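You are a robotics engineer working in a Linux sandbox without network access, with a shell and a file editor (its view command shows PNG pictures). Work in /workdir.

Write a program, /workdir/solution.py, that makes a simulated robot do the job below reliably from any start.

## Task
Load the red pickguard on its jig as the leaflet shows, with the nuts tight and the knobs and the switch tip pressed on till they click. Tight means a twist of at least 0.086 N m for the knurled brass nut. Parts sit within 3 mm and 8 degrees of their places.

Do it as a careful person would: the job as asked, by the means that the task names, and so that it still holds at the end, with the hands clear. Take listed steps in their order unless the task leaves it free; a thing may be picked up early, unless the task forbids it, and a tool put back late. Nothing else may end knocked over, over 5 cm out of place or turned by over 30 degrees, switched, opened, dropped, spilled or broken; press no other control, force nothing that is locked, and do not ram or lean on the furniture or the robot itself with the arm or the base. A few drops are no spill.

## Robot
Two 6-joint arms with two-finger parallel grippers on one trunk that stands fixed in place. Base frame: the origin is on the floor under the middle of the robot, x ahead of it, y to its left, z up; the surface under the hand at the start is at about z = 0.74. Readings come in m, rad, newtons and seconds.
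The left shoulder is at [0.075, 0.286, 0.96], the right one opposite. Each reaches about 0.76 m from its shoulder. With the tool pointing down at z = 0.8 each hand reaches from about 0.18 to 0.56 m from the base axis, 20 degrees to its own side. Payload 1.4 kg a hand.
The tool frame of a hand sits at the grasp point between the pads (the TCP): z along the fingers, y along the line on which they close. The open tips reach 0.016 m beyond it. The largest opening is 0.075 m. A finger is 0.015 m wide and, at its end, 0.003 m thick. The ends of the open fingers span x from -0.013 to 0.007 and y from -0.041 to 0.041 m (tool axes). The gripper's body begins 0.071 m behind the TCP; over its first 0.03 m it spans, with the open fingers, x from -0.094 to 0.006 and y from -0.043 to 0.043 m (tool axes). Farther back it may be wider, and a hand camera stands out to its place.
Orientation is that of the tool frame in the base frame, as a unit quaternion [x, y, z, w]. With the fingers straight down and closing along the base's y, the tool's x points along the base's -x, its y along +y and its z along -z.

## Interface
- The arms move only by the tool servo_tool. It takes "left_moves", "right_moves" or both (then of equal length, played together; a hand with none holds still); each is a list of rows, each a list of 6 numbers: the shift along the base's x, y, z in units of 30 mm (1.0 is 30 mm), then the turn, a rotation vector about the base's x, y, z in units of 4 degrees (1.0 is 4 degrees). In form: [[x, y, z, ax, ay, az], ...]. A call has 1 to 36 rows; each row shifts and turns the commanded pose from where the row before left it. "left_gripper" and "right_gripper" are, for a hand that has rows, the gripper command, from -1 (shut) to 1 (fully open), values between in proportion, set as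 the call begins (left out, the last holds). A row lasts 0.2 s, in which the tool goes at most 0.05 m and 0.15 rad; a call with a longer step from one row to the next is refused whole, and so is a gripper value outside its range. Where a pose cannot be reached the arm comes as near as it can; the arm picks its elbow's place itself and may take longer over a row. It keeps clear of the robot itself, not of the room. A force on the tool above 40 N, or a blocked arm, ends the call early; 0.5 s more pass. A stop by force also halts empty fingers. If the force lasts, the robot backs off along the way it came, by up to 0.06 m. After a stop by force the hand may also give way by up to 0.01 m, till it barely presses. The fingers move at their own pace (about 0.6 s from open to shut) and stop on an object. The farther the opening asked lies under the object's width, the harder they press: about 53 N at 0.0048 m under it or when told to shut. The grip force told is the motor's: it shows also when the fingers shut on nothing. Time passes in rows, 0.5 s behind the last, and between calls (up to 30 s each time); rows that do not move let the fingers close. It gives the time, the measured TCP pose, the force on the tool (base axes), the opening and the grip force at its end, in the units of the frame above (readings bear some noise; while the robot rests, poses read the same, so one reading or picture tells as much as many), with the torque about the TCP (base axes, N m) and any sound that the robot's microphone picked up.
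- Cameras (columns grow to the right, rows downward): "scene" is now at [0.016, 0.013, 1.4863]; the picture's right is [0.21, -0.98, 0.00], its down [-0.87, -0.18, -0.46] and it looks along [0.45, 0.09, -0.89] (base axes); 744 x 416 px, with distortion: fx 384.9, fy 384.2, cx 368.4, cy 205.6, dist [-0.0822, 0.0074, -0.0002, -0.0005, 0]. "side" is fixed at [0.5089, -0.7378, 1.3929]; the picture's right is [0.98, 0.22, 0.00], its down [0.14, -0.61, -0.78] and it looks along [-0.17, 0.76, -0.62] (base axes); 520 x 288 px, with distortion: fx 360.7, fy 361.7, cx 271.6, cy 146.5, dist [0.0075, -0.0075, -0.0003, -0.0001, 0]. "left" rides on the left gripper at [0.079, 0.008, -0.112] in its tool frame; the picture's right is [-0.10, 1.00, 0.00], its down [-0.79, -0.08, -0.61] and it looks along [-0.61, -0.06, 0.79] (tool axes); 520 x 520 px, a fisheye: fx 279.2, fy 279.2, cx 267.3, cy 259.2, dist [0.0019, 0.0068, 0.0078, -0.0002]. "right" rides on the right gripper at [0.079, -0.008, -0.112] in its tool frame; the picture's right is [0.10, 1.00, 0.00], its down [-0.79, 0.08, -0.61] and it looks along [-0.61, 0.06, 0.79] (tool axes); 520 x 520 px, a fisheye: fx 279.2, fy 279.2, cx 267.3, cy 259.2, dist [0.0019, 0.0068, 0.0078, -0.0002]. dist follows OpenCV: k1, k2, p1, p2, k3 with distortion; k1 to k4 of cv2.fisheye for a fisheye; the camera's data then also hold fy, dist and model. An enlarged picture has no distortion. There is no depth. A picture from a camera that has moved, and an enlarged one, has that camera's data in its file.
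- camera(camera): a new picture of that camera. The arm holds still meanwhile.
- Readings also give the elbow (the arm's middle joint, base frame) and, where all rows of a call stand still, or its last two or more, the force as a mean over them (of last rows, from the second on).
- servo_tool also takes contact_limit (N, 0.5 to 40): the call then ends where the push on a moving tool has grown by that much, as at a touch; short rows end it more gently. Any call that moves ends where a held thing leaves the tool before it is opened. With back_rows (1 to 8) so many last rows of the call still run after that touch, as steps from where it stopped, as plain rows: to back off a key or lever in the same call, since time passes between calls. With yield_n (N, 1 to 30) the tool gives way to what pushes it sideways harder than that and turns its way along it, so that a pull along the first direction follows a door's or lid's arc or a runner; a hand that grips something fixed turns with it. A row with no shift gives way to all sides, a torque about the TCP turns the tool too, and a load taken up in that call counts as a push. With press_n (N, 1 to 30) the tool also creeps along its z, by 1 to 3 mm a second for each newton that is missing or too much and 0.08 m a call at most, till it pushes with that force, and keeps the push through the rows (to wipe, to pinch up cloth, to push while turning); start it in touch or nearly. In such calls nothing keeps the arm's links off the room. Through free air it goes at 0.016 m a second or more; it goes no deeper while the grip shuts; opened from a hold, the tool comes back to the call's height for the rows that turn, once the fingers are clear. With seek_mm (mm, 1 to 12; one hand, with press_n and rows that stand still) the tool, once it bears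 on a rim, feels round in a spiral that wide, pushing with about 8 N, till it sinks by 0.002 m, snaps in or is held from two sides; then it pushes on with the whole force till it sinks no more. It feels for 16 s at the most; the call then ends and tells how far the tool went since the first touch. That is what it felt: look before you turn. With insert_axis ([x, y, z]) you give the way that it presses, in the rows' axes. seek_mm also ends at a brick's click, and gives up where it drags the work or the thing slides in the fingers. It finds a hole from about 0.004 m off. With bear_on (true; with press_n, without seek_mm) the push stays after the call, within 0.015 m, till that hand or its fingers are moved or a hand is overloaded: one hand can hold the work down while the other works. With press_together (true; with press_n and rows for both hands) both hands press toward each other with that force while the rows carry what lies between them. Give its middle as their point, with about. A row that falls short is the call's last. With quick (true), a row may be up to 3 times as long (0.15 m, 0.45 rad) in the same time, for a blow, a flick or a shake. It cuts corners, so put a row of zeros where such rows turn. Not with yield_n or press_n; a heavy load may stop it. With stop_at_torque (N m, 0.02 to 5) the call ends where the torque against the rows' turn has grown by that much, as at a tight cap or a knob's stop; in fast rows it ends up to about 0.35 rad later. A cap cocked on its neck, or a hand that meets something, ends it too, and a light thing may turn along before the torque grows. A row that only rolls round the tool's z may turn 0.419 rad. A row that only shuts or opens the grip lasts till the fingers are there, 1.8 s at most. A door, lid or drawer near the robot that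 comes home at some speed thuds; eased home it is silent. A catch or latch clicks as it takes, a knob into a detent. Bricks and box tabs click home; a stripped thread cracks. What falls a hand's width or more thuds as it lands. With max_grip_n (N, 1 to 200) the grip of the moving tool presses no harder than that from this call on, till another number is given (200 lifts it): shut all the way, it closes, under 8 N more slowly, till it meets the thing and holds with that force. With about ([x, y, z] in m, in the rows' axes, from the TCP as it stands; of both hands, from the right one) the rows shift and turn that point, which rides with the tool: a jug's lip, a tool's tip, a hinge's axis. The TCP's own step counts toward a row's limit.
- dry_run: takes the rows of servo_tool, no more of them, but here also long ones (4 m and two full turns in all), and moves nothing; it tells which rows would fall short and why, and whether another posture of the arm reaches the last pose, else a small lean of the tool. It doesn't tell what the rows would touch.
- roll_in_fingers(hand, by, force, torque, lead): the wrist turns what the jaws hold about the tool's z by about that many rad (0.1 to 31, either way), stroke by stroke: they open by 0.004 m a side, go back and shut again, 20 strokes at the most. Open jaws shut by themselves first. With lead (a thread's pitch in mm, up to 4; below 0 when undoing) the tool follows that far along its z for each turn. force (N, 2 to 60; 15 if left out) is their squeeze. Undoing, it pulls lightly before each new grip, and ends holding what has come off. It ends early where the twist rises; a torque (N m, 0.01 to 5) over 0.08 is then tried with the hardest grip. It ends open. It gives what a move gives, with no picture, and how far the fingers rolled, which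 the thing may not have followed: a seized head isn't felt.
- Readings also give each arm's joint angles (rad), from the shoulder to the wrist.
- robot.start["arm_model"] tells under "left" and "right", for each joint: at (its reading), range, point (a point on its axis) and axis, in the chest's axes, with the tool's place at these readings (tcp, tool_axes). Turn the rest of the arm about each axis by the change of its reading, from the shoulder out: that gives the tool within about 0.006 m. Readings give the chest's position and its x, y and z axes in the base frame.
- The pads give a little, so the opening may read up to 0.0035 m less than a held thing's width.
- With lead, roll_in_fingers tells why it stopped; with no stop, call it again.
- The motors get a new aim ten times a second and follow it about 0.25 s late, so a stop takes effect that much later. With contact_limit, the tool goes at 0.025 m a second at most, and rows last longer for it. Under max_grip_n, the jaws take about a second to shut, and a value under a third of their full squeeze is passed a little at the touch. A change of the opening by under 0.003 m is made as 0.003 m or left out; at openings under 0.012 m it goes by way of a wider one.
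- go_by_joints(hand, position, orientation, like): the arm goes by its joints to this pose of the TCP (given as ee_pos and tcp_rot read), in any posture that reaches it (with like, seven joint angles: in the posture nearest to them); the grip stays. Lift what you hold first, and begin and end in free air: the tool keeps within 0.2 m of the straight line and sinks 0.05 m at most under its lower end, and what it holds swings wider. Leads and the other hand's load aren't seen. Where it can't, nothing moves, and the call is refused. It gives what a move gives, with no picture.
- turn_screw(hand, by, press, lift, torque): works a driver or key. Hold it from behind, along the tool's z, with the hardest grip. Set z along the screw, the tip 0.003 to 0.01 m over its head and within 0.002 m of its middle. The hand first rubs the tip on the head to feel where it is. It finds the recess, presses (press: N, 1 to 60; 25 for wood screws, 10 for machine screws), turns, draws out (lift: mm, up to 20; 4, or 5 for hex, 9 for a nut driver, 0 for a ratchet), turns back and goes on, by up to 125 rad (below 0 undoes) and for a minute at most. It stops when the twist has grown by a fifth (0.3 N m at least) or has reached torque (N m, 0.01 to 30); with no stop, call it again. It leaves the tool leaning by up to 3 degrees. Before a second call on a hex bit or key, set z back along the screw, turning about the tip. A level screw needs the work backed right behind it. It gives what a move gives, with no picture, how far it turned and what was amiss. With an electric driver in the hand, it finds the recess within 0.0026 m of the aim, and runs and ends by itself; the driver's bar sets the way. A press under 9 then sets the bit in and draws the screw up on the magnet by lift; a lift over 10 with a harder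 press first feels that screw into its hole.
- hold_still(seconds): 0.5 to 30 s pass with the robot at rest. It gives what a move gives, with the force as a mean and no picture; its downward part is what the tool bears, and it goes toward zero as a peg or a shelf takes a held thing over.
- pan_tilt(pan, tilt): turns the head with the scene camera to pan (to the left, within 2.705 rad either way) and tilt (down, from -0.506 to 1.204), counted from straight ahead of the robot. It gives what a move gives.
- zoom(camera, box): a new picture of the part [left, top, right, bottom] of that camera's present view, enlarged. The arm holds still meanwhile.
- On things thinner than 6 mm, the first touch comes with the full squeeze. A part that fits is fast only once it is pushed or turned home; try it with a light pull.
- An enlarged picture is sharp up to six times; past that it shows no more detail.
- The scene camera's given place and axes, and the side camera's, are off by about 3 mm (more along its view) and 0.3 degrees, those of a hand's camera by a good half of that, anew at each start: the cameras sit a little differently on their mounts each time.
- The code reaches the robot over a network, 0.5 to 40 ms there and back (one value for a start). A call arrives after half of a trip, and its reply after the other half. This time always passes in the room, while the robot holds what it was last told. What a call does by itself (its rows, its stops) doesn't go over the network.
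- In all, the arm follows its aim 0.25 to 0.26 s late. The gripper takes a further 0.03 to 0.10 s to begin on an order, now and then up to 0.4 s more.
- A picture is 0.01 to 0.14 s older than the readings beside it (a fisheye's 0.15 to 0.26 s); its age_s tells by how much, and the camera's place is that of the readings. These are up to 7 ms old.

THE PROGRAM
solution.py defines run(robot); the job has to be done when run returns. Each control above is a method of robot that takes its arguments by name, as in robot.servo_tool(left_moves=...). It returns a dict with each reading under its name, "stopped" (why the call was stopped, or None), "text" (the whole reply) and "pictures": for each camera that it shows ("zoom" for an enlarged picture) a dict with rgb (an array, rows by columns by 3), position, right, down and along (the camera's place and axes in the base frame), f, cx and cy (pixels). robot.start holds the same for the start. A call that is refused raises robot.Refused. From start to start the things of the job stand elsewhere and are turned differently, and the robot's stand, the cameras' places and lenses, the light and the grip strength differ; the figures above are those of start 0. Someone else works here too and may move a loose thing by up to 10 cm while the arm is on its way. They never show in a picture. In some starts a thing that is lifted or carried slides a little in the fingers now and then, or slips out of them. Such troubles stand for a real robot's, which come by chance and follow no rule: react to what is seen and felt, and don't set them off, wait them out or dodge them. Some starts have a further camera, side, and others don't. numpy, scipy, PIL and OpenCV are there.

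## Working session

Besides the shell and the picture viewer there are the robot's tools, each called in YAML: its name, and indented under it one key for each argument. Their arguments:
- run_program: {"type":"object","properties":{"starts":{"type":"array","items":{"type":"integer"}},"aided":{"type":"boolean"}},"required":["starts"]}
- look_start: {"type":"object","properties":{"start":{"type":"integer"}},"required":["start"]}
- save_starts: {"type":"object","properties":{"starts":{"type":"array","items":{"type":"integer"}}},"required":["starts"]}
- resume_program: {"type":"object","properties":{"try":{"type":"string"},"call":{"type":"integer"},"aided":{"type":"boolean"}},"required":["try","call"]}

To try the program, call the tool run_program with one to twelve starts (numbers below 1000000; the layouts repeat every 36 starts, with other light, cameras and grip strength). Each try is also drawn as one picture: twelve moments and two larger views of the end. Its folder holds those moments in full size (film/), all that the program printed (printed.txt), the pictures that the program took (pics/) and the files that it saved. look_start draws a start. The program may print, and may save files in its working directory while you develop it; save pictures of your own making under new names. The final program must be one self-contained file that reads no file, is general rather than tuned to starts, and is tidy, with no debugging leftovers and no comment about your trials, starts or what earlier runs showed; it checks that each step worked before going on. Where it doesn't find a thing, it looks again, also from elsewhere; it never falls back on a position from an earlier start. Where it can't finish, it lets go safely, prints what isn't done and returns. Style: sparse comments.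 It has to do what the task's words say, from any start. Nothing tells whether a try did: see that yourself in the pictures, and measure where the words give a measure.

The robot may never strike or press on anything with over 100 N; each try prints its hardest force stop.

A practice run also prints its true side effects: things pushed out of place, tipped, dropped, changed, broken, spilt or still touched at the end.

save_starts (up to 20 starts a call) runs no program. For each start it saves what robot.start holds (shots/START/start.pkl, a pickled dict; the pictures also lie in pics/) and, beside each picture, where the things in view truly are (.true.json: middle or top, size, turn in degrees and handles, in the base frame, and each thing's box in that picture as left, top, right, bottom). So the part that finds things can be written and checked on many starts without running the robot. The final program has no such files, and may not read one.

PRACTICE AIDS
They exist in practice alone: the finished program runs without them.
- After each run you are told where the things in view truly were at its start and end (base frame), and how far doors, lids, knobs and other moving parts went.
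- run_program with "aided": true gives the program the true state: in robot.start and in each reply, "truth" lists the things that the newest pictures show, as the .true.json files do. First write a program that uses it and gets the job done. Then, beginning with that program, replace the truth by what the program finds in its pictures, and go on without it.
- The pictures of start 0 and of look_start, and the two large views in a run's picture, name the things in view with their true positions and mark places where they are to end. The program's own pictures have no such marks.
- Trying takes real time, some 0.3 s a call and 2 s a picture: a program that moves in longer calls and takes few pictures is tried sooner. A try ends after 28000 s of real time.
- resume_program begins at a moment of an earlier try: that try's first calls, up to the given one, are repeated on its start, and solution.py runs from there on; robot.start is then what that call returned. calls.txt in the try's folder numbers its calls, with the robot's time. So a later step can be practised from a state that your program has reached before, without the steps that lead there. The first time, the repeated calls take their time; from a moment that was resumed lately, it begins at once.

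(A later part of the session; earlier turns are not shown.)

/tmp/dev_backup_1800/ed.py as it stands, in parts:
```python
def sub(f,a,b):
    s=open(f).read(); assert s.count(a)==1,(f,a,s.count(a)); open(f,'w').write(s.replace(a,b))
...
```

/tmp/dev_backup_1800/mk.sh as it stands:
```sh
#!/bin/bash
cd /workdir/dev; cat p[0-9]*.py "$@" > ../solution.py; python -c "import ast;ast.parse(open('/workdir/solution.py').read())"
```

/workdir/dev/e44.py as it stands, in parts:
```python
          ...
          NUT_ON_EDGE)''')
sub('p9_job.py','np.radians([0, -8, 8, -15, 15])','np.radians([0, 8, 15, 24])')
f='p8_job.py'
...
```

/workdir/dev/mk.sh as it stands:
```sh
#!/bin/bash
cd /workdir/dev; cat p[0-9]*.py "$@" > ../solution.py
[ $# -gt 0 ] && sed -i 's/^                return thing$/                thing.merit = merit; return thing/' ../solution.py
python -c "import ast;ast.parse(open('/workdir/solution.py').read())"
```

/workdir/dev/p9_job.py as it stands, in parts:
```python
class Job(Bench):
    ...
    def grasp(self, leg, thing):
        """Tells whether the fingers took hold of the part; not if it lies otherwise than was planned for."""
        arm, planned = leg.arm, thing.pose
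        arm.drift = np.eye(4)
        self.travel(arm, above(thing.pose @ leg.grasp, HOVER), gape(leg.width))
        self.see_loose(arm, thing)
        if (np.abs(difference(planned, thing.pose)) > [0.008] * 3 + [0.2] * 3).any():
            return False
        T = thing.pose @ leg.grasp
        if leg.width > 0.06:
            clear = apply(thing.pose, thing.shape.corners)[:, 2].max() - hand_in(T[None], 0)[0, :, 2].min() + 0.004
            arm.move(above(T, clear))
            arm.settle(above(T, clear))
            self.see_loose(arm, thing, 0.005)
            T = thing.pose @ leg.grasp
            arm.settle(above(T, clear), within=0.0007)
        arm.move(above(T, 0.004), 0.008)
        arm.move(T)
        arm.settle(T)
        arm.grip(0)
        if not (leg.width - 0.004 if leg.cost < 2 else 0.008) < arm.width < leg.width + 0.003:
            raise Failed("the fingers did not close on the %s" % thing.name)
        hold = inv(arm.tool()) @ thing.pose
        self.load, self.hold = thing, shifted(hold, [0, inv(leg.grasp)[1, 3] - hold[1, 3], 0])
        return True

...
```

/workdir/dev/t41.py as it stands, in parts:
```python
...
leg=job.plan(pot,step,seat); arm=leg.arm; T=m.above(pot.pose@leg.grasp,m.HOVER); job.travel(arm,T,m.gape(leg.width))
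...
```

```bash
cd /workdir/dev; cat p6_arm.py; cat d_x9.py d_main.py d_log.py d_spy.py
```

```text
FULL_OPENING = 0.075
STIFFNESS = np.array([80.0, 80.0, 80.0, 10.0, 10.0, 10.0])
SLACK = np.array([2.3, 0.7, 0.3, 0.3, 1.0, 0.5]) * 1e-3
MOST_LEAD = np.array([4, 6, 6, 30, 30, 15]) * 1e-3
# Calibration: joint offsets, the root's displacement, the camera's displacement, sag for each N m.
MODEL_MEAN = np.r_[np.zeros(18), 0, 0.7, 0.7, 5, 20, 0] * 1e-3
MODEL_SIGMA = np.r_[30, 30, 30, 60, 60, 60, 10, 10, 10, 12, 12, 12, 2, 2, 2, 3.5, 3.5, 3.5, 0.1, 0.5, 0.7, 4, 15, 0.1] * 1e-3


class Failed(Exception):
    pass


def eased(q0, q1, side, step=0.035, turn=0.11):
    """Joint values along a straight way in joint space, slow at both ends."""
    probes = [fk(side, q0 + (q1 - q0) * s) for s in np.linspace(0, 1, 7)]
    gaps = np.array([difference(a, b) for a, b in zip(probes, probes[1:])])
    n = 6 * max(np.linalg.norm(gaps[:, :3], axis=1).max() / step, np.linalg.norm(gaps[:, 3:], axis=1).max() / turn)
    speeds = np.ones(int(np.ceil(n)) + 2)
    speeds[[0, -1]], speeds[-2] = 0.3, 0.7
    return [q0 + (q1 - q0) * s for s in np.cumsum(speeds) / speeds.sum()]


class Arm:
    """One arm: its readings, where they put the hand in the workplace, and moves that allow for friction."""

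    def __init__(self, robot, side):
        self.robot, self.side = robot, side
        self.model, self.drift = MODEL_MEAN.copy(), np.eye(4)
        self.play, self.bias, self.drag = np.zeros(6), np.zeros(6), np.zeros(6)
        self.q, self.heard, self.stop, self.wood = None, "", None, None
        self.read(robot.start)
        self.aim, self.rest, self.lost = fk(side, self.q), self.q, True
        self.opening, self.calm, self.lead = FULL_OPENING, True, np.zeros(6)

    def read(self, reply):
        j = np.array(reply[self.side + "_joint angles"])[[0, 1, 3, 4, 5, 6]] - [0, 0, 0, 0, PI / 2, 0]
        q = j * ([-1, 1, 1, 1, 1, 1] if self.side == "left" else [1, 1, 1, 1, -1, -1])
        T, J = fk(self.side, q), jacobian(self.side, q)
        turn = Rotation.from_quat(reply[self.side + "_tcp_rot"]).as_matrix() @ T[:3, :3].T
        miss = np.r_[reply[self.side + "_ee_pos"] - T[:3, 3], rotvec(turn)]
        spread = np.diag([0.01, 0.01, 0.01, 1.5, 1.5, 1.5])
        self.note(q + J.T @ np.linalg.solve(J @ J.T + spread, miss))
        self.width, self.twist = reply[self.side + "_width"], reply[self.side + "_moment"][2]
        self.heard += reply.get("heard") or ""
        return reply

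    def note(self, q):
        if self.q is not None:
            self.play = np.clip(self.play + q - self.q, -SLACK, SLACK)
        self.q = q

    def true_pose(self, q, play, model):
        bent = q - play + model[:6] + model[18:] * gravity_torque(self.side, q)
        return self.root(model) @ fk(self.side, bent)

    def root(self, model):
        return self.drift @ pose(ARM_ROOT[self.side]) @ nudge(model[6:12]) @ pose(-ARM_ROOT[self.side])

    def tool(self, q=None):
        return self.true_pose(self.q if q is None else q, self.play, self.model)

    def rough_joints(self, T):
        return ik(self.side, inv(self.root(self.model)) @ T) - self.model[:6] - self.model[18:] * [0, 9, 5, 0.5, 0, 0]

    def joints(self, T):
        q = ik(self.side, inv(self.root(self.model)) @ T) - self.model[:6]
        if not np.isfinite(q).all():
            raise Failed("a pose is out of reach")
        q = q - self.model[18:] * gravity_torque(self.side, q)
        return q + np.clip(self.play + q - self.q, -SLACK, SLACK)

    def friction(self, q):
        load = np.abs(gravity_torque(self.side, q))
        return np.array([3.0, 1.3 * load[1], 8.0, 3.5 + 5 * load[3], 5.0, 5.0]) * 1e-3 + self.drag

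    def resync(self):
        """Makes the commanded pose known again, and takes off any push."""
        self.aim, self.lost = fk(self.side, self.q + self.bias), False
        self.read(self.robot.go_by_joints(hand=self.side, position=self.aim[:3, 3].tolist(),
                                          orientation=Rotation.from_matrix(self.aim[:3, :3]).as_quat().tolist()))
        self.rest = self.q

    def rows(self, aims):
        rows = []
        for q in aims:
            T = fk(self.side, np.clip(q, JOINT_LOW + 0.002, JOINT_HIGH - 0.002))
            row = np.r_[(T[:3, 3] - self.aim[:3, 3]) / 0.03, rotvec(T[:3, :3] @ self.aim[:3, :3].T) / np.radians(4)]
            parts = int(max(norm(row[:3]) / 1.6, norm(row[3:]) / 2.1)) + 1
            rows += [(row.round(9) / parts).tolist()] * parts
            self.aim = T
        return rows

    def send(self, aims, still=0, **options):
        """Plays joint aims; tells whether all of them ran."""
        if self.lost:
            self.resync()
        rows, self.calm = self.rows(aims) + [[0.0] * 6] * still, still > 1 or not aims
        for i in range(0, len(rows), 36):
            reply = self.read(self.robot.servo_tool(**{self.side + "_moves": rows[i:i + 36]}, **options))
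            self.stop = reply["stopped"]
            if self.stop or any("out of reach" in key for key in reply):
                self.lost = True
                return False
        return True

    def follow(self, path, push=None, still=0, **options):
        """Goes through these joint values, each joint led by its friction; push adds a force row by row."""
        if self.lost:
            self.resync()
        aims, before, start = [], self.q, self.q
        for i, q in enumerate(path):
            way = np.clip((q - before) / 0.0006, -1, 1) * (np.abs(path[-1] - start) + 4 * np.abs(q - before) > 0.002)
            aims.append(q + way * self.friction(q) + self.bias + (0 if push is None else push[i]))
            before = q
        for q in path[:-1]:
            self.note(q)
        done = self.send(aims, still, **options)
        self.rest = self.q
        if done and push is None and still > 1:
            self.learn(aims[-1], way, 0.08)
        return done

    def learn(self, aim, way, rate):
        miss = np.clip(aim - self.q - way * self.friction(self.q) - self.bias, -0.008, 0.008) * (np.abs(way) == 1)
        self.bias = np.clip(self.bias + rate * miss, -0.02, 0.02)
        self.drag = np.clip(self.drag + rate * miss * way, -0.002, 0.008)

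    def step(self, change, growth=0.0015):
        """One small move of some joints; the others rest in the middle of their friction."""
        way, before = np.sign(change), self.q
        self.lead = np.where(self.lead * way > 0, self.lead, 0)
        self.send([np.where(way, self.q, self.rest) + change + way * 0.85 * self.friction(self.q) + self.bias + self.lead])
        self.rest = np.where(way, self.q, self.rest)
        stuck = (self.q - before) * way < 0.3 * np.abs(change)
        self.lead = np.clip(self.lead + growth * way * stuck, -MOST_LEAD, MOST_LEAD) * np.where(stuck, 1, 0.5)

    def line(self, T, step=0.012):
        A = self.tool()
        shift, turn = T[:3, 3] - A[:3, 3], rotvec(T[:3, :3] @ A[:3, :3].T)
        speeds = np.ones(int(max(norm(shift) / step, norm(turn) / 0.08)) + 2)
        speeds[-1] = 0.4
        return [self.joints(pose(A[:3, 3] + s * shift, rot(s * turn) @ A[:3, :3])) for s in np.cumsum(speeds) / speeds.sum()]

    def move(self, T, step=0.012, **options):
        if not self.follow(self.line(T, step), **options) or norm((self.tool() - T)[:3, 3]) > 0.012:
            raise Failed("the %s arm was stopped" % self.side)

    def settle(self, goal, hold=np.eye(4), within=0.001, reach=0.02, rise=0.0, tries=6):
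        """Small steps of shoulder and wrist till a frame held by the hand is at goal; gives what is left.

        reach weighs the heading. With rise, it stops that high, where the shoulder alone would carry it on to goal."""
        for attempt in range(tries + 1):
            P, J = self.tool() @ hold, jacobian(self.side, self.q, hold[:3, 3])
            miss = np.r_[goal[:3, 3] - P[:3, 3], rotvec(goal[:3, :3] @ P[:3, :3].T)[2] * (reach > 0)]
            slope = J[:2, 1] / J[2, 1] * (rise > 0)
            miss[:3] -= np.r_[slope * miss[2], -rise]
            error = max(norm(miss[:2]), abs(miss[3]) * reach)
            level = abs(miss[2]) < max(0.4 * rise, within)
            if (level and error < within) or attempt == tries:
                return error
            J = np.vstack([J[:2] - np.outer(slope, J[2]), J[2], J[5]])
            joints, aims = ([3, 4, 5], [0, 1, 3]) if level else ([1, 3, 4, 5], [0, 1, 2, 3])
            change = np.zeros(6)
            change[joints] = np.linalg.solve(J[np.ix_(aims, joints)], miss[aims])
            self.step(change * (np.abs(change) * [0, 0.5, 0, 0.25, 0.18, reach] > 0.5 * within))

    def feel(self, goal, hold, reach, sink, tries=12):
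        """Lowers a held frame lightly onto goal's level and slides it toward goal; tells whether it sank in."""
        for _ in range(tries):
            P, J = self.tool() @ hold, jacobian(self.side, self.q, hold[:3, 3])
            miss = np.r_[goal[:3, 3] - P[:3, 3], rotvec(goal[:3, :3] @ P[:3, :3].T)[2] * (reach > 0)]
            if miss[2] > sink:
                return True
            miss[:2] -= J[:2, 1] / J[2, 1] * min(miss[2], 0)
            change = np.zeros(6)
            change[3:] = np.linalg.solve(J[[0, 1, 5], 3:], miss[[0, 1, 3]])
            change *= np.abs(change) * [0, 0, 0, 0.25, 0.18, reach] > 0.00015
            change[1] = (miss[2] - sink - 0.001) / J[2, 1]
            self.step(change, 0.003)
        return goal[2, 3] - (self.tool() @ hold)[2, 3] > sink

    def bear(self, path, forces, point, still=0):
        """Follows a path while a point of the tool pushes down with these forces."""
        forces = np.broadcast_to(forces, len(path))
        return self.follow(path, [jacobian(self.side, q, point)[2] * -f / STIFFNESS for q, f in zip(path, forces)], still)

    def swing(self, T, axis, angle, force=0.0, step=0.14):
        """Turns the tool from pose T about a vertical axis while it bears down; tells whether it got there."""
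        speeds = np.ones(int(abs(angle) / step) + 1 + (abs(angle) > 0.5))
        speeds[[0, -1]] = 0.6
        path = [self.joints(turned(T, a, axis)) for a in angle * np.cumsum(speeds) / speeds.sum()]
        return self.bear(path, force, apply(inv(T), axis))

    def steady_twist(self):
        twists = [self.twist]
        for _ in range(3):
            self.send([], still=1)
            twists.append(self.twist)
        return np.mean(twists)

    def grip_options(self, opening):
        self.opening = float(np.clip(opening, 0, FULL_OPENING))
        return {self.side + "_gripper": 2 * self.opening / FULL_OPENING - 1}

    def grip(self, opening, **options):
        self.send([], still=1, **self.grip_options(opening), **options)

    def picture(self, point, radius):
        """An enlarged picture of a ball round a point, with the camera's true pose."""
        if not self.calm:
            self.send([], still=1)
        lens = self.lens()
        local = apply(inv(lens.T), point)
        half = float(np.clip(lens.f[0] * np.arctan2(radius, norm(local)), 42, 200))
        u, v = np.clip(lens.pixels(local), half, lens.w - half)
        reply = self.robot.zoom(camera=self.side, box=[u - half, v - half, u + half, v + half])
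        if self.side + "_ee_pos" in reply:
            self.read(reply)
        view = View(reply["pictures"]["zoom"])
        view.arm, view.mount, view.width = self, inv(fk(self.side, self.q)) @ view.T, self.width
        view.q, view.play = self.q, self.play
        self.place_view(view)
        return view

    def mount_error(self, model):
        return pose(CAMERA_PLACE) @ nudge(model[12:18]) @ pose(-CAMERA_PLACE)

    def place_view(self, view):
        view.tool = self.true_pose(view.q, view.play, self.model)
        view.T = view.tool @ self.mount_error(self.model) @ view.mount

    def lens(self, tool=None):
        view = View(self.robot.start["pictures"][self.side])
        first = pose(self.robot.start[self.side + "_ee_pos"],
                     Rotation.from_quat(self.robot.start[self.side + "_tcp_rot"]).as_matrix())
        view.T = (self.tool() if tool is None else tool) @ self.mount_error(self.model) @ inv(first) @ view.T
        return view

    def calibrate(self, sightings):
        """Fits the model to pictures: each gives a known pose as seen from the camera, and how sure that is."""
        def misses(model):
            out = [(model - MODEL_MEAN) / MODEL_SIGMA]
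            for view, seen, anchor, weight in sightings:
                camera = self.true_pose(view.q, view.play, model) @ self.mount_error(model) @ view.mount
                out.append(weight @ difference(camera @ seen, anchor))
            return np.concatenate(out)

        self.model = least_squares(misses, self.model, x_scale=MODEL_SIGMA, loss="soft_l1", f_scale=2.0, max_nfev=8).x
        return float(np.sqrt(np.mean(misses(self.model) ** 2)))


CAMERA_PLACE = np.array([0.079, 0.0, -0.112])
def main(robot):
    global slides
    job=Job(robot); job.prepare()
    def seat_of(step): return job.jig.pose @ flat_pose(step.spot[0]*MM, step.spot[1]*MM, step.seat*MM, np.radians(step.spot[2]))
    def attempt(name,f):
        snapshot(job); say('TEST',name)
        try: f()
        except Failed as e:
            print('FAILED',name,e); job.free_hand(); job.survey()
    for step in (STEPS[0],STEPS[3],STEPS[11]):
        for thing in [t for t in job.loose if t.name==step.kind.name]:
          for _ in range(2):
            leg=job.plan(thing,step,seat_of(step)) if thing in job.loose else 0
            if leg is None:
                print('slide',thing.name,mm(thing.pose[:2,3])); attempt('slide',lambda:job.slide(thing)); print('  to',mm(thing.pose[:2,3]))
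            elif leg and leg.cost>=1 and not leg.final:
                print('fetch',thing.name,mm(thing.pose[:2,3]),leg.cost); attempt('fetch',lambda:job.pick(leg,thing) and job.carry_over(leg)); print('  to',mm(thing.pose[:2,3]))
    def erect(thing,step):
        job.inspect(thing)
        for _ in range(7):
            if not thing.kind.upright: return print('stands',thing.name)
            leg=job.plan(thing,step,seat_of(step))
            if leg is None: job.make_way(thing,step,seat_of(step))
            elif job.pick(leg,thing):
                if leg.final: job.stand_up(leg.arm,leg.goal); print('  now',thing.kind.name)
                else: job.carry_over(leg)
    for thing in [t for t in job.loose if t.name==TIP.name]: attempt('tip',lambda:erect(thing,STEPS[17]))
    nuts=sorted([t for t in job.loose if t.name=='nut'],key=lambda t:abs(t.pose[0,3]-0.4)+t.pose[1,3])
    nuts[0].become(NUT_UPSIDE_DOWN,pose(nuts[0].pose[:3,3],rot_z(PI))); attempt('nut',lambda:erect(nuts[0],STEPS[11]))
    job.park()
def run(robot): harness(robot,main)
_run=run
def run(robot): harness(robot,_run)


# ---- development harness ----
import pickle, time, traceback, functools, os
np.set_printoptions(precision=1, suppress=True, linewidth=220)
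class Tap:
    def __init__(s, robot):
        s._r = robot; s.start = robot.start; s.Refused = robot.Refused; s.log = []; s.t = 0; s.truth = robot.start.get('truth'); s.n0 = 0
    def __getattr__(s, name):
        def call(**kw):
            r = getattr(s._r, name)(**kw); s.t = r.get('time', s.t); s.truth = r.get('truth') or s.truth
            d = {k: v for k, v in r.items() if k not in ('pictures', 'truth')}
            d['pictures'] = {c: {k: v for k, v in p.items() if k != 'rgb'} for c, p in r.get('pictures', {}).items()}
            s.log.append((name, kw, d))
            odd = [l for l in r.get('text', '').split('\n') if not l.startswith(('left_', 'right_', 'time', 'chest', 'head', 'left joints', 'right joints', 'stops so far'))]
            if odd and name not in ('zoom', 'camera', 'dry_run'): say('!', name, ' | '.join(odd)[:330])
            return r
        return call
TAP = None; LINES = []; MARKS = []; SAVED = {}
def say(*a):
    LINES.append('%d %.0f ' % (TAP.n0 + len(TAP.log), TAP.t) + ' '.join(str(x) for x in a))
def mm(v): return (np.asarray(v) * 1000).round(1).tolist()
def dd(A, B): d = np.r_[B[:3, 3] - A[:3, 3], rotvec(B[:3, :3] @ A[:3, :3].T)]; return '%s %s' % (mm(d[:3]), np.degrees(d[3:]).round(1).tolist())
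_fit_pose = fit_pose
def fit_pose(views, edges, start, prior, *a, **k):
    f = _fit_pose(views, edges, start, prior, *a, **k)
    import sys; who = sys._getframe(1).f_code.co_name
    if who == 'fit_thing': who = sys._getframe(2).f_code.co_name
    if who in ('<listcomp>', '<genexpr>'): who = sys._getframe(3).f_code.co_name
    if who not in QUIET:
        say('   fit', who, 'sup %.2f n %d' % (f.support, f.count), dd(prior, f.pose))
        for v in views:
            if getattr(v, 'call', None): MARKS.append((v.call, who, v.project(apply(f.pose, edges(v, f.pose)[:, :3])).astype(np.float32)))
    return f
QUIET = {'rate'}
_init = View.__init__
def _vinit(s, data):
    _init(s, data); s.call = len(TAP.log) if TAP and list(data.get('along')) != [0, 0, -1] else None
View.__init__ = _vinit
def spy(cls, name, text):
    f = getattr(cls, name)
    @functools.wraps(f)
    def g(s, *a, **k):
        n = len(TAP.log); r = f(s, *a, **k); say('  ', name, '(%d)' % (len(TAP.log) - n), text(s, r, *a, **k)); return r
    setattr(cls, name, g)
def snapshot(job):
    st = dict(job.__dict__); st.pop('robot'); st.pop('ground', None); st['wide'] = copy(job.wide); st['wide'].rgb = None; [st['wide'].__dict__.pop(k, 0) for k in ('tones', 'maps')]
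    class P(pickle.Pickler):
        def persistent_id(s, o):
            if isinstance(o, Tap): return ('tap',)
            if isinstance(o, View): return ('view', dict(o.__dict__))
            if isinstance(o, Kind): return ('kind', o.name)
            if isinstance(o, Shape): return ('shape', [k.name for k in KINDS if k.shape is o][0])
            if isinstance(o, Arm) and not s.inner: return ('arm', o.side, {k: v for k, v in o.__dict__.items() if k not in ('robot', 'reply')})
            if isinstance(o, Thing): return ('thing', id(o), o.kind.name, {k: v for k, v in o.__dict__.items() if k not in ('kind', 'shape')})
    import io; b = io.BytesIO(); p = P(b); p.inner = False; st['ground'] = cv2.imencode('.png', np.clip((job.ground - 0.7) * 1e4, 0, 60000).astype(np.uint16))[1]; p.dump(st); SAVED[TAP.n0 + len(TAP.log)] = b.getvalue()
def restore(job, blob):
    import io; seen = {}
    class U(pickle.Unpickler):
        def persistent_load(s, p):
            K = {k.name: k for k in KINDS}
            if p[0] == 'tap': return TAP
            if p[0] == 'view': v = View.__new__(View); v.__dict__.update(p[1]); return v
            if p[0] == 'kind': return K[p[1]]
            if p[0] == 'shape': return K[p[1]].shape
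            if p[0] == 'arm':
                if p[1] not in seen: a = seen[p[1]] = Arm(TAP, p[1]); a.__dict__.update(p[2])
                return seen[p[1]]
            if p[1] not in seen: t = seen[p[1]] = Thing(K[p[2]], None); t.__dict__.update(p[3])
            return seen[p[1]]
    job.__dict__.update(U(io.BytesIO(blob)).load()); job.ground = (cv2.imdecode(job.ground, -1) * 1e-4 + 0.7).astype(np.float32)
KINDS = (JIG, GUARD, LEAFLET, STAND, BAR) + PARTS + FALLEN + (NUT_UPSIDE_DOWN,)
def harness(robot, main):
    global TAP
    TAP = Tap(robot); t0 = time.time(); c0 = time.process_time()
    try: main(TAP)
    except BaseException: say('CRASH', traceback.format_exc()[-1500:]); print(LINES[-1][-150:])
    finally:
        say('real %.0f cpu %.0f' % (time.time() - t0, time.process_time() - c0)); print(LINES[-1])
        if type(robot).__name__ != 'Replay':
            open('trace.txt', 'w').write('\n'.join(LINES) + '\n')
            pickle.dump(dict(start=robot.start, first=TAP.start, n0=TAP.n0, log=TAP.log, marks=MARKS, saved=SAVED), open('log.pkl', 'wb'))
spy(Arm,'calibrate',lambda s,r,*a:'%.2f %s'%(r,(s.model*1000).round(0).astype(int).tolist() if len(a[0])>7 else ''))
spy(Arm,'settle',lambda s,r,T,hold=np.eye(4),*a,**k:'err %s at %s'%(mm(r),dd(T,s.tool()@hold)))
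spy(Arm,'move',lambda s,r,T,*a,**k:dd(T,s.tool()))
spy(Arm,'grip',lambda s,r,*a,**k:mm(s.width))
spy(Arm,'swing',lambda s,r,T,axis,angle,force=0,*a,**k:'%s %.2f twist %.2f w %s %s'%(r,angle,s.twist,mm(s.width),dd(turned(T,angle,axis),s.tool())))
spy(Arm,'steady_twist',lambda s,r:'%.3f'%r)
spy(Job,'descend',lambda s,r,arm,level,f:'f %s above %s z %s F %s %s'%(f,mm((arm.tool()@s.hold)[2,3]-level),mm((arm.tool()@s.hold)[2,3]-JIG_TOP),TAP.log[-1][2].get(arm.side+'_ft_force'),arm.heard))
_feel=Arm.feel
def feel(s,goal,hold,*a,**k):
    st=Arm.step; T=[]
    def step(s,*a): st(s,*a); T.append('%.1f,%.1f,%.1f'%tuple(((s.tool()@hold)-goal)[:3,3]*1000))
    Arm.step=step
    try: r=_feel(s,goal,hold,*a,**k)
    finally: Arm.step=st
    say('   feel',r,' '.join(T),dd(goal,s.tool()@hold).split('] ')[1]); return r
Arm.feel=feel
spy(Job,'sight',lambda s,r,arm,p,*a,**k:('part-point %s'%mm(s.load.pose[:3,3]-p)+' %.1f'%np.degrees(wrap(yaw_of(s.load.pose),PI/18)) if s.load.kind is not GUARD else 'guard '+dd(s.jig.pose,s.load.pose)) if s.load else '')
def listing(s): return ' '.join('%s(%.0f,%.0f,%.0f|%.0f)'%(t.kind.name[:7],*t.pose[:3,3]*1000,np.degrees(yaw_of(t.pose))) for t in s.loose+list(s.fixtures.values()))+' MISSING %s'%s.missing()
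spy(Job,'survey',lambda s,r:'jig %s '%mm(s.jig.pose[:3,3])+listing(s))
spy(Job,'look_round',lambda s,r,*a:listing(s))
spy(Job,'inspect',lambda s,r,t,*a:'%s %s %.0f'%(t.kind.name,mm(t.pose[:3,3]),np.degrees(yaw_of(t.pose))))
spy(Job,'slide',lambda s,r,t:'SLID')
spy(Job,'stand_up',lambda s,r,*a:'STOOD')
spy(Job,'put_aside',lambda s,r,*a:'ASIDE')
spy(Job,'resume',lambda s,r,*a:'RESUMED')
spy(Job,'check_seated',lambda s,r:'SEATED %s %s'%(s.mounted[-1].name,dd(s.mounted[-1].seat,s.mounted[-1].pose)))
_pick=Job.grasp
def pick(s,leg,thing):
    say('PICK',thing.kind.name,leg.arm.side,mm(thing.pose[:3,3]),'w',mm(leg.width),'lean %.0f'%np.degrees(np.arcsin(-leg.grasp[2,0])),'final' if leg.final else 'via %s'%mm(leg.goal[:2,3])); return _pick(s,leg,thing)
Job.grasp=pick
_do=Job.do
def do(s,step):
    snapshot(s); say('STEP',len(s.mounted),step.kind.name)
    try: return _do(s,step)
    except Exception as e: say('FAILED',repr(e)); raise
Job.do=do
_print=print
def print(*a):
    if a[0]!=LINES[-1] and a[0]!=LINES[-1][-150:]: say('PRINT',*a); a=(TAP.n0+len(TAP.log),)+a
    _print(*a)
```

```bash
cd /workdir/dev; cat p4_things.py p5_find.py; cat smoke.py; cat t41.py
```

```text
TABLE, JIG_TOP = 0.74, 0.77
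POLES = (np.arange(6) - 2.5) * 10.4
COIL_SPOTS = [(82, 34, 90), (22, 34, 90), (-38, 34, 80)]
POT_SPOTS = [(-38, -39, -90), (-83, -49, -90), (-118, -75, -90)]
SWITCH_SPOT = (14, -58, 40)
PEGS = [(116, 78), (120, -46), (-30, -84), (-70, 88)]
GUARD_FACE = np.array([
    [136.8, 87.7], [80.5, 99.3], [-85.7, 99.3], [-85.7, 75.8], [-64, 75.8], [-64, -7.2], [-108.8, -7.2],
    [-138.2, -38.6], [-138.2, -100.5], [24.5, -100.5], [74.6, -62.4], [136.8, -62.4], [136.8, -30.2],
    [119.4, 4.8], [107.1, 4.8], [107.1, 63.9], [136.8, 63.9]])


def jig_shape():
    marks = [mark(box(296, 220), 0, 1, 6.0), mark(rectangle(-127, -113, 11.3, 86.6), 0, 0, 5.0)]
    marks += [mark(placed(tapered(42.5, 11, 27.1, 4.3), *spot), 0, -1, 3.0) for spot in COIL_SPOTS]
    for spot in POT_SPOTS:
        marks += [mark(placed(ring(12.9, 12)[2:11], *spot), 0, -1, 3.0, closed=False),
                  mark(placed(rectangle(10, 19, -9.5, 9.5), *spot), 0, -1, 3.0, closed=False)]
    marks += [mark(placed(box(40.9, 13), *SWITCH_SPOT), 0, -1, 3.0)] + [mark(ring(7, 16, peg), 5) for peg in PEGS]
    return Shape([], marks, bulk=[prism(box(296, 220), -30, 0)] + [prism(ring(7, 12, peg), 0, 5) for peg in PEGS])


def guard_shape():
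    marks = [mark(GUARD_FACE, 2.3, -1, 4.0), mark(placed(box(30, 4.4), *SWITCH_SPOT), 2.3)]
    marks += [mark(placed(stadium(71.8, 19.6, 6), *spot), 2.3, 0, 3.0) for spot in COIL_SPOTS]
    marks += [mark(ring(5.1, 12, spot[:2]), 2.3) for spot in POT_SPOTS]
    pieces = [[0, 1, 2, 3, 16], [4, 5, 14, 15], [5, 6, 7, 8, 9, 10], [5, 10, 11, 12, 13]]
    return Shape([], marks, bulk=[prism(GUARD_FACE[piece], 0, 2.3) for piece in pieces])


def leaflet_shape():
    face = np.array([[0, -211, 0], [153, -211, 261], [153, 211, 261], [0, 211, 0]], float)
    normal = unit(np.array([-261, 0, 153.0]))
    rim = [row for a, b in zip(face, np.roll(face, -1, 0)) for row in line_samples(a, b, 8.0, 1, normal, normal, 1)]
    depths = (0, 4, 10, 18, 28, 40, 60, 90, 120, 153)
    slices = [[[x, y, z] for x in pair for y in (-211, 211) for z in (-1, x * 261 / 153)] for pair in zip(depths, depths[1:])]
    return Shape([], [np.array(rim)], bulk=slices + [prism(rectangle(153, 200, -211, 211), 0, 261)])


def lying(kind, tilt, period, grips, top=()):
    R = rot(np.radians(tilt))
    corners = kind.shape.corners @ R.T
    rest = pose(-np.r_[(corners.min(0) + corners.max(0))[:2] / 2, corners[:, 2].min()], R)
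    return Kind("lying " + kind.name, kind.shape.moved(rest), period, kind.colour, grips, top, kind, rest)


def along(*places):
    return [(x, 0) for x in places]


def across(*places):
    return [(0, y) for y in places]


# A grip: directions of closing in degrees, width, height of the fingertips, and places on the part, in mm.
# From a cost of 1 on it only serves to fetch a part that can't be taken otherwise.
Grip = namedtuple("Grip", "directions width tips places cost", defaults=(along(0), 0.0))
# A kind's colour is in tones against the jig's wood; top is where a fingertip may bear to slide it.
# A part that lies is a kind of its own, which a quarter turn makes the upright one.
Kind = namedtuple("Kind", "name shape period colour grips top upright rest", defaults=(None, (), (), None, None))
ROUND, ACROSS, LENGTHWISE = tuple(range(0, 360, 15)), (90, 270), (0, 180)
ASKEW = (60, 75, 105, 120, 240, 255, 285, 300)
MIDDLE, ENDS = along(0, -10, 10), along(0, -10, 10, -18, 18, -25, 25)

JIG = Kind("jig", jig_shape(), 2 * PI)
LEAFLET = Kind("leaflet", leaflet_shape(), 2 * PI)
STAND = Kind("stand", Shape([prism(box(196, 118), -22, -0.5)], step=50), 2 * PI)
BAR = Kind("bar", Shape([prism(box(152, 28), 0, 14)], creases=False, step=4.0), PI)
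SLAB = Shape([prism(rectangle(-200, 163, -435, 435), 798, 863)], step=500)
GUARD = Kind("pickguard", guard_shape(), 2 * PI, None, [Grip(ACROSS, 25.5, -3, ((-76.5, 87.5),))])
COIL = Kind("coil", Shape(
    [prism(tapered(42, 10.5, 27, 4.2), 0, 2.5), prism(stadium(64.8, 13.2), 2.5, 16.6), prism(stadium(65.3, 13.6), 16.6, 18)],
    [mark(ring(2.65, 10, (x, 0)), 18.7, 1) for x in POLES], creases=False),
    PI, (-1.1, -0.16, 0.07), [Grip(ACROSS, 14, 10, MIDDLE), Grip(LENGTHWISE, 65.6, 10, cost=0.3),
                              Grip(ACROSS, 14, 13.5, ENDS, 1.0), Grip(LENGTHWISE, 65.6, 13.5, cost=1.2),
                              Grip(ASKEW, 21, 13, ENDS, 2.0)], raised(ENDS, 18.3))
COVER = Kind("cover", Shape(
    [loft((stadium(70.7, 18.6), 0), (stadium(70.7, 18.6), 17), (stadium(68.7, 16.6), 18.05))],
    [mark(ring(2.57, 10, (x, 0)), 18.05, -1) for x in POLES]),
    PI, (-0.02, -0.16, 0.02), [Grip(ACROSS, 18.4, 8, MIDDLE), Grip(LENGTHWISE, 70.4, 8, cost=0.7),
                               Grip(ACROSS, 18.4, 12.5, ENDS, 1.0), Grip(LENGTHWISE, 70.4, 12.5, cost=1.5),
                               Grip(ASKEW, 26, 12, ENDS, 2.0)], raised(ENDS, 18))
POT = Kind("pot", Shape(
    [lathe((11.8, 0), (11.8, 10.6)), lathe((11.7, 10.6), (11.7, 13.5)), prism(rectangle(6, 18.4, -9.4, 9.4), 8.3, 10.6),
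     lathe((4.7, 13.5), (4.7, 21.6), n=16), lathe((2.9, 21.6), (2.9, 34.9), (2.2, 36), n=12)]),
    2 * PI, (-0.5, -0.14, 0.06), [Grip(ROUND, 9.5, 15), Grip(ROUND, 5.8, 25, cost=1.0)])
SWITCH = Kind("switch", Shape(
    [prism(box(39.7, 11.9), 4, 19.5), prism(box(39.7, 11.9), 19.5, 28.9), prism(box(49.9, 12), 28.9, 29.7),
     prism(box(6.7, 2), 29.7, 36.8), lathe((1.4, 36.8), (1.4, 45.1), (0.5, 45.7), n=10)], bulk=[prism(box(38, 10), 0, 4)]),
    PI, (-0.5, -0.29, 0.01), [Grip(ACROSS, 12, 24, MIDDLE), Grip(LENGTHWISE, 50, 25, cost=0.5),
                             Grip(ASKEW, 19, 24, along(0, -14, 14), 2.0)], raised(along(-12, 12), 29.7))
NUT = Kind("nut", Shape([lathe((7.5, 0), (7.5, 4.4), (7.0, 5))], [mark(ring(4.9, 16), 5), mark(ring(7.0, 28), 5)]),
           0, (-0.58, -0.17, 0.03), [Grip(ROUND, 15, 0.6)], raised(along(0), 5))
KNOB = Kind("knob", Shape([lathe((9.5, 0), (9.5, 15.5), (8.25, 17.3), (4, 18.7))],
                          [mark(ring(9.5, 28), 15.5), mark(ring(8.25, 28), 17.3)]),
            0, (-0.23, -0.36, 0.05), [Grip(ROUND, 19, 4), Grip(ROUND, 19, 11, cost=1.0)], raised(along(0), 18.7))
TIP = Kind("switch tip", Shape([lathe((5.3, 0), (5.9, 0.7), (5.9, 13.9), (4.8, 15.7), (2.3, 16.9), n=20)], step=1.5, creases=False),
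           0, (0.06, -0.16, 0.02), [Grip(ROUND, 11.8, 3)])
LYING_TIP = lying(TIP, (0, 90, 0), 2 * PI, [Grip(ACROSS, 11.8, 1, along(0, 2, 4, 6)), Grip(LENGTHWISE, 16.9, 1, cost=1.0),
                                              Grip(ROUND, 18.5, 1, cost=2.0)], raised(along(0), 11.8))
NUT_ON_EDGE = lying(NUT, (0, 90, 0), PI, [Grip(ACROSS, 15, 0.6, along(0, 4.4, 5))])
NUT_UPSIDE_DOWN = lying(NUT_ON_EDGE, (0, 90, 0), 0, [Grip(ACROSS, 15, 0.6, along(0, 1)), Grip(ROUND, 15, 0.6, cost=0.3)])._replace(shape=NUT.shape)
PARTS = (COIL, COVER, SWITCH, POT, KNOB, NUT, LYING_TIP, TIP)
FALLEN = (lying(COIL, (102, 0, 0), 2 * PI, [Grip(LENGTHWISE, 65.6, 3, across(-2, -4)), Grip(ACROSS, 19, 6, MIDDLE, 0.3)]),
          lying(COVER, (90, 0, 0), 2 * PI, [Grip(LENGTHWISE, 70.4, 3, across(0, -3)), Grip(ACROSS, 18, 8, MIDDLE, 0.3)]),
          lying(SWITCH, (90, 0, 0), 2 * PI, [Grip(LENGTHWISE, 39.7, 1, across(10, 13))]),
          lying(KNOB, (0, 90, 0), 2 * PI, [Grip(ACROSS, 19, 3, along(0, 2, 4)), Grip(LENGTHWISE, 18.7, 4, cost=1.0)]),
          NUT_ON_EDGE)
SHINY = (POT.name, SWITCH.name, NUT.name, KNOB.name)
TOPS = {"jig": 0.0, "pickguard": 0.0023, "bar": 0.014}


def part_name(kind):
    return part_name(kind.upright) if kind.upright else kind.name


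class Thing:
    def __init__(self, kind, T):
        self.name, self.seat = part_name(kind), None
        self.become(kind, T)

    def become(self, kind, T):
        self.kind, self.shape, self.pose = kind, kind.shape, T

    def centre(self):
        return apply(self.pose, self.shape.centre)

    def near(self, things, distance):
        return any(norm(thing.centre() - self.centre()) < distance for thing in things)


FINGER_SIDE = np.array([[7, 16], [-3, 16], [-55, -36], [-94, -48], [-94, -71], [7, -71]], float)


def finger_thickness(x, z):
    return np.interp(16 - z, [0, 25, 60, 87], [3, 8, 27, 27])


def finger_solid():
    inner = [[x, 0, z] for x, z in FINGER_SIDE[[0, 1, 2, 5]]] + [[-55, 0, -71]]
    return Solid(inner + [[7, 3, 16], [-3, 3, 16], [7, 30, -45], [-55, 22, -45], [7, 30, -71]])


FINGER = finger_solid()
PALM = Solid(prism(rectangle(-96, 8, -65, 65), -220, -64))


def hand_hides(eye, pts, opening):
    """Which points, in the tool's axes, lie behind the fingers or the palm."""
    hidden = PALM.hides(eye, pts, 0.002)
    for flip in ([1, 1, 1], [1, -1, 1]):
        shift = [0, opening / 2, 0]
        hidden |= FINGER.hides(eye * flip - shift, pts * flip - shift, 0.0012)
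    return hidden


def hand_points():
    """Points on the hand in mm, and for each how far it moves with the opening."""
    rim = np.vstack([np.linspace(a, b, n, endpoint=False) for a, b, n in zip(
        FINGER_SIDE, np.roll(FINGER_SIDE, -1, 0), (3, 9, 4, 2, 4, 1))] + [[[7, z] for z in (-45, -30, -15, -5, 3, 9, 13)]])
    fingers = [[x, s * y, z, s / 2] for x, z in rim for s in (1, -1) for y in (0, finger_thickness(x, z))]
    body = [[x, y, z, 0] for x in (-94, -60, -27, 6) for y in (-43, -15, 15, 43) for z in (-71, -101)]
    body += [[x, y, z, 0] for z, r in ((-125, 32), (-165, 42), (-205, 45)) for x, y in ring(r, 8, (-44, 0))]
    body += [[x, y, z, 0] for x in (64, 94) for y in (-22, 0, 22) for z in (-103, -133)] + [[35, 0, -115, 0]]
    return np.array(fingers + body, float)


HAND = hand_points()
FINGERTIPS = raised(rectangle(-3, 7, -3, 3), 16) * MM


def visible_edges(view, thing, T, others):
    """The thing's edge samples at pose T that neither the other things nor the hand hide."""
    eye = view.T[:3, 3]
    edges = thing.shape.edges[thing.shape.shown(apply(inv(T), eye))]
    edges = edges[view.inside(view.project(apply(T, edges[:, :3])), -30)]
    pts = apply(T, edges[:, :3])
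    hidden = np.zeros(len(pts), bool)
    for other in others:
        if other is not thing:
            back = inv(other.pose)
            hidden |= other.shape.hides(apply(back, eye), apply(back, pts), -0.0003 if other.kind is JIG else -0.00005)
    if view.tool is not None:
        back = inv(view.tool)
        hidden |= hand_hides(apply(back, eye), apply(back, pts), view.width)
    return edges[~hidden]


def carried(edges, T):
    return np.c_[apply(T, edges[:, :3]), edges[:, 3:6] @ T[:3, :3].T, edges[:, 6]]


def best_shift(view, poses, edges, reach, cell=3):
    """The best match of one of these poses, slid along its level by up to reach; with its score."""
    best = (-1.0, None)
    for T in poses:
        samples = edges(view, T)
        if len(samples) < 8:
            continue
        middle = apply(T, samples[:, :3].mean(0))
        span = int(reach * view.f[0] / norm(middle - view.T[:3, 3]) / cell) + 1
        scores = cv2.GaussianBlur(shift_scores(view, T, samples[::1 + len(samples) // 250], cell, span), (0, 0), 0.7)
        row, column = np.unravel_index(scores.argmax(), scores.shape)
        if scores[row, column] > best[0]:
            there = view.on_plane(view.project(middle) + cell * np.array([column - span, row - span]), middle[2])
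            best = (float(scores[row, column]), shifted(T, there - middle))
    return best


def turned(T, angle, about):
    return pose(about, rot_z(angle)) @ pose(-np.asarray(about)) @ T


def world_prior(T, shift, turn):
    """Stiffness in a pose's own axes for errors of these sizes along and about the base's."""
    R = np.kron(np.eye(2), T[:3, :3])
    return R.T @ np.diag(1 / np.r_[shift, turn] ** 2) @ R


def fit_thing(view, thing, others, sigma, reaches, start=None):
    start = thing.pose if start is None else start
    return fit_pose([view], lambda view, T: visible_edges(view, thing, T, others), start, start, sigma, reaches)
# ideal kinematic robot, vision switched off: checks the code paths and the planner on true layouts
from fake import *
import time,os
from t2 import truth
from scipy.spatial.transform import Rotation
m=load_solution()
class R:
    fake=True
    class Refused(Exception): pass
    def __init__(s,st):
        s.start=pickle.load(open(f'../shots/{st}/start.pkl','rb')); s.t=0; s.w={k:0.075 for k in m.SIDES}; s.tw=0; s.turn=0
        s.T={k:m.pose(s.start[k+'_ee_pos'],Rotation.from_quat(s.start[k+'_tcp_rot']).as_matrix()) for k in m.SIDES}
    def reply(s):
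        r=dict(time=s.t,stopped=None,text='',pictures={},heard='snap')
        for k in m.SIDES:
            q=m.ik(k,s.T[k]); assert np.isfinite(q).all()
            j=q*([-1,1,1,1,1,1] if k=='left' else [1,1,1,1,-1,-1])+[0,0,0,0,np.pi/2,0]
            r.update({k+'_joint angles':np.insert(j,2,0),k+'_ee_pos':s.T[k][:3,3].copy(),k+'_tcp_rot':Rotation.from_matrix(s.T[k][:3,:3]).as_quat(),k+'_width':s.w[k],k+'_moment':[0,0,max(0,s.turn-36)*0.19],k+'_ft_force':[0,0,0]})
        return r
    def go_by_joints(s,hand,position,orientation): s.t+=0.7; s.T[hand]=m.pose(position,Rotation.from_quat(orientation).as_matrix()); return s.reply()
    def servo_tool(s,**kw):
        for k in m.SIDES:
            if k+'_gripper' in kw: s.w[k]=(kw[k+'_gripper']+1)*0.0375 or s.width; s.t+=0.5
            for row in kw.get(k+'_moves',[]):
                assert m.norm(row[:3])*.03<=.05 and m.norm(row[3:])*np.radians(4)<=.15
                s.T[k]=m.pose(s.T[k][:3,3]+np.array(row[:3])*.03,m.rot(np.radians(4)*np.array(row[3:]))@s.T[k][:3,:3]); s.t+=0.2
                if s.w[k]==0.015 and s.screw: s.turn-=row[5]*np.radians(4)
        s.t+=0.5; return s.reply()
K={'coil':m.COIL,'cover':m.COVER,'potentiometer':m.POT,'switch':m.SWITCH,'nut':m.NUT,'knob':m.KNOB,'pickguard':m.GUARD}
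def layout(job,st):
    TR=truth(st); g=[t for t in TR if 'guard' in t['name']][0]
    job.jig=m.Thing(m.JIG,m.flat_pose(g['centre'][0],g['centre'][1]-0.24,m.JIG_TOP,0)); job.mounted=[job.jig]
    if os.path.exists(f'lay/{st}.pkl'): D=pickle.load(open(f'lay/{st}.pkl','rb')); job.jig.pose=D['J']
    KN={k.name:k for k in m.KINDS}; job.scene_error=np.eye(4); J=job.jig.pose; job.lay_out(J)
    for t in TR:
        k=K.get(t['name'].split()[-1])
        if k is None: continue
        T=m.flat_pose(*t['centre'][:2],t['foot_top_z'][0],np.radians(t['yaw']+(90 if k is m.GUARD else 0)))
        if k is m.POT: T=T@m.pose((-0.003,0,0))
        job.loose.append(m.Thing(k,T))
        if k is m.GUARD: job.fixtures['stand']=m.Thing(m.STAND,T)
    job.fixtures['leaflet']=m.Thing(m.LEAFLET,J@m.pose((0.16,0,-0.03))); job.fixtures['bar']=m.Thing(m.BAR,J@m.flat_pose(-0.17,-0.235,-0.03,np.pi/2))
    rng=np.random.default_rng(st)
    if os.path.exists(f'lay/{st}.pkl'):
        job.loose=[m.Thing(KN[n],T) for n,T in D['loose']]; job.fixtures={n:m.Thing(KN[n],T) for n,T in D['fix'].items()}
    for name in job.missing():
        k=m.LYING_TIP if 'tip' in name else [k for k in m.PARTS if k.name==name][0]; rel=job.relief()
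        while 1:
            p=np.r_[rng.uniform(J[:2,3]+[-0.2,-0.37],J[:2,3]+[0.15,-0.13]),m.TABLE]
            if rel.height(p[None],22)[0]<0.742 and p[0]>0.2: break
        job.loose.append(m.Thing(k,m.flat_pose(*p,rng.uniform(0,6.28))))
    job.wide=m.View(job.robot.start['pictures']['scene'])
def sight(s,arm,point,radius,target=None,wide=False):
    s.robot._r.t+=1
    if s.load: s.load.pose=arm.tool()@s.hold
    v=arm.lens(); v.width=arm.width; return v
m.Job.sight=sight; m.Job.see_loose=lambda *a:None; m.Job.see_held=lambda *a:None; m.Job.refit=lambda *a:None
m.Arm.picture=lambda s,*a:None; m.Arm.friction=lambda s,q:np.zeros(6); m.fit_thing=lambda v,t,*a:m.Fit(t.pose,0.8,100,None)
m.TAPQ=1; m.Job.survey=m.Job.look_round=lambda s,*a:None
_p=m.Job.pick
def pick(s,leg,thing):
    s.robot._r.width=leg.width; s.robot._r.screw=False; s.robot._r.turn=0; print('%s%s%.0f%s'%(thing.kind.name[:3],leg.arm.side[0].upper(),np.degrees(np.arcsin(-leg.grasp[2,0])),('' if leg.final else '>')+'!'*int(leg.cost)),end=' ',flush=True); return _p(s,leg,thing)
m.Job.pick=pick
_s=m.Job.start_nut
def screw(s,*a): s.robot._r.screw=True; return _s(s,*a)
m.Job.start_nut=screw
m.Job.inspect=lambda s,t,*a:print('(i%s)'%('' if s.go_over(t.centre()) else ' NONE'),end='')
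_f=m.Arm.feel
m.Arm.feel=lambda s,g,h,r,k,n=12:False if n==6 else _f(s,g,h,r,k,n)
m.Job.clicked=lambda s:True
_ps=m.plan_slide
def ps(arms,t,rel,e):
    t0=time.time(); r=_ps(arms,t,rel,e); print('\n  SLIDE',t.name,m.mm(t.pose[:2,3]),r[0].side,'tilt %.0f'%np.degrees(np.arccos(-r[1][2,2])),m.mm(r[2][:2]),'%.0fs'%(time.time()-t0)); return r
m.plan_slide=ps
_l=m.longest_stroke
def ls(*a): return _l(*a)
m.longest_stroke=ls
for st in map(int,sys.argv[1:] if __name__=="__main__" else []):
    m.TAP=m.Tap(R(st)); m.TAP._r.screw=False; job=m.Job(m.TAP); t0=time.time(); m.LINES.append('')
    def prepare(s):
        for arm in s.arms: arm.follow(m.eased(arm.q,m.PARKED[arm.side],arm.side))
        layout(s,st)
    m.Job.prepare=prepare; print('\n==',st)
    try: job.work()
    except KeyboardInterrupt: pass
    except m.Failed as e: print('FAILED',e); job.withdraw()
    print('\nsim %.0f cpu %.0f calls %d'%(m.TAP.t,time.time()-t0,len(m.TAP.log)))
open('/workdir/pics/trace.txt','w').write('\n'.join(m.LINES))
from smoke import *
st=11; m.TAP=m.Tap(R(st)); m.TAP._r.screw=False; m.LINES.append(''); job=m.Job(m.TAP)
for arm in job.arms: arm.follow(m.eased(arm.q,m.PARKED[arm.side],arm.side))
layout(job,st)
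pot=max([t for t in job.loose if t.name=='pot'],key=lambda t:t.pose[0,3]); step=m.STEPS[6]
seat=job.jig.pose@m.flat_pose(step.spot[0]*m.MM,step.spot[1]*m.MM,step.seat*m.MM,np.radians(step.spot[2]))
leg=job.plan(pot,step,seat); arm=leg.arm; T=m.above(pot.pose@leg.grasp,m.HOVER); job.travel(arm,T,m.gape(leg.width))
print(arm.q.round(2).tolist(),m.mm(T[:3,3]),'leaflet',m.mm(job.fixtures['leaflet'].pose[:3,3]))
rel=job.relief()
for op in (0.0168,0.0198):
  print([m.mm(rel.room(T[None],op,s)[0]) for s in (1,2,4,8)])
  try: print(len(m.route(arm,m.PARKED['right'],rel,op)))
  except m.Failed as e: print(e)
```

```bash
cd /workdir/dev; python - <<'E'
from ed import *
sub('p9_job.py',"if not (leg.width - 0.004 if leg.cost < 2 else 0.008) < arm.width < leg.width + 0.003:",
"if not min(leg.width - 0.004, 0.008 if leg.cost >= 2 else 1) < arm.width < leg.width + 0.003:")
E
./mk.sh d_log.py d_spy.py d_main.py
sed -i "s/^pot=max/job.loose=[t for t in job.loose if t.name not in ('coil','cover')]\npot=max/" t41.py; python t41.py
```

```text
[0.19, 1.2, 0.93, 0.03, 0.42, 0.27] [710.4, -120.6, 807.2] leaflet [600.4, 133.7, 740.0]
[32.8, 32.8, 31.4, -56.2]
51
[32.8, 32.8, -37.3, -56.2]
51
```

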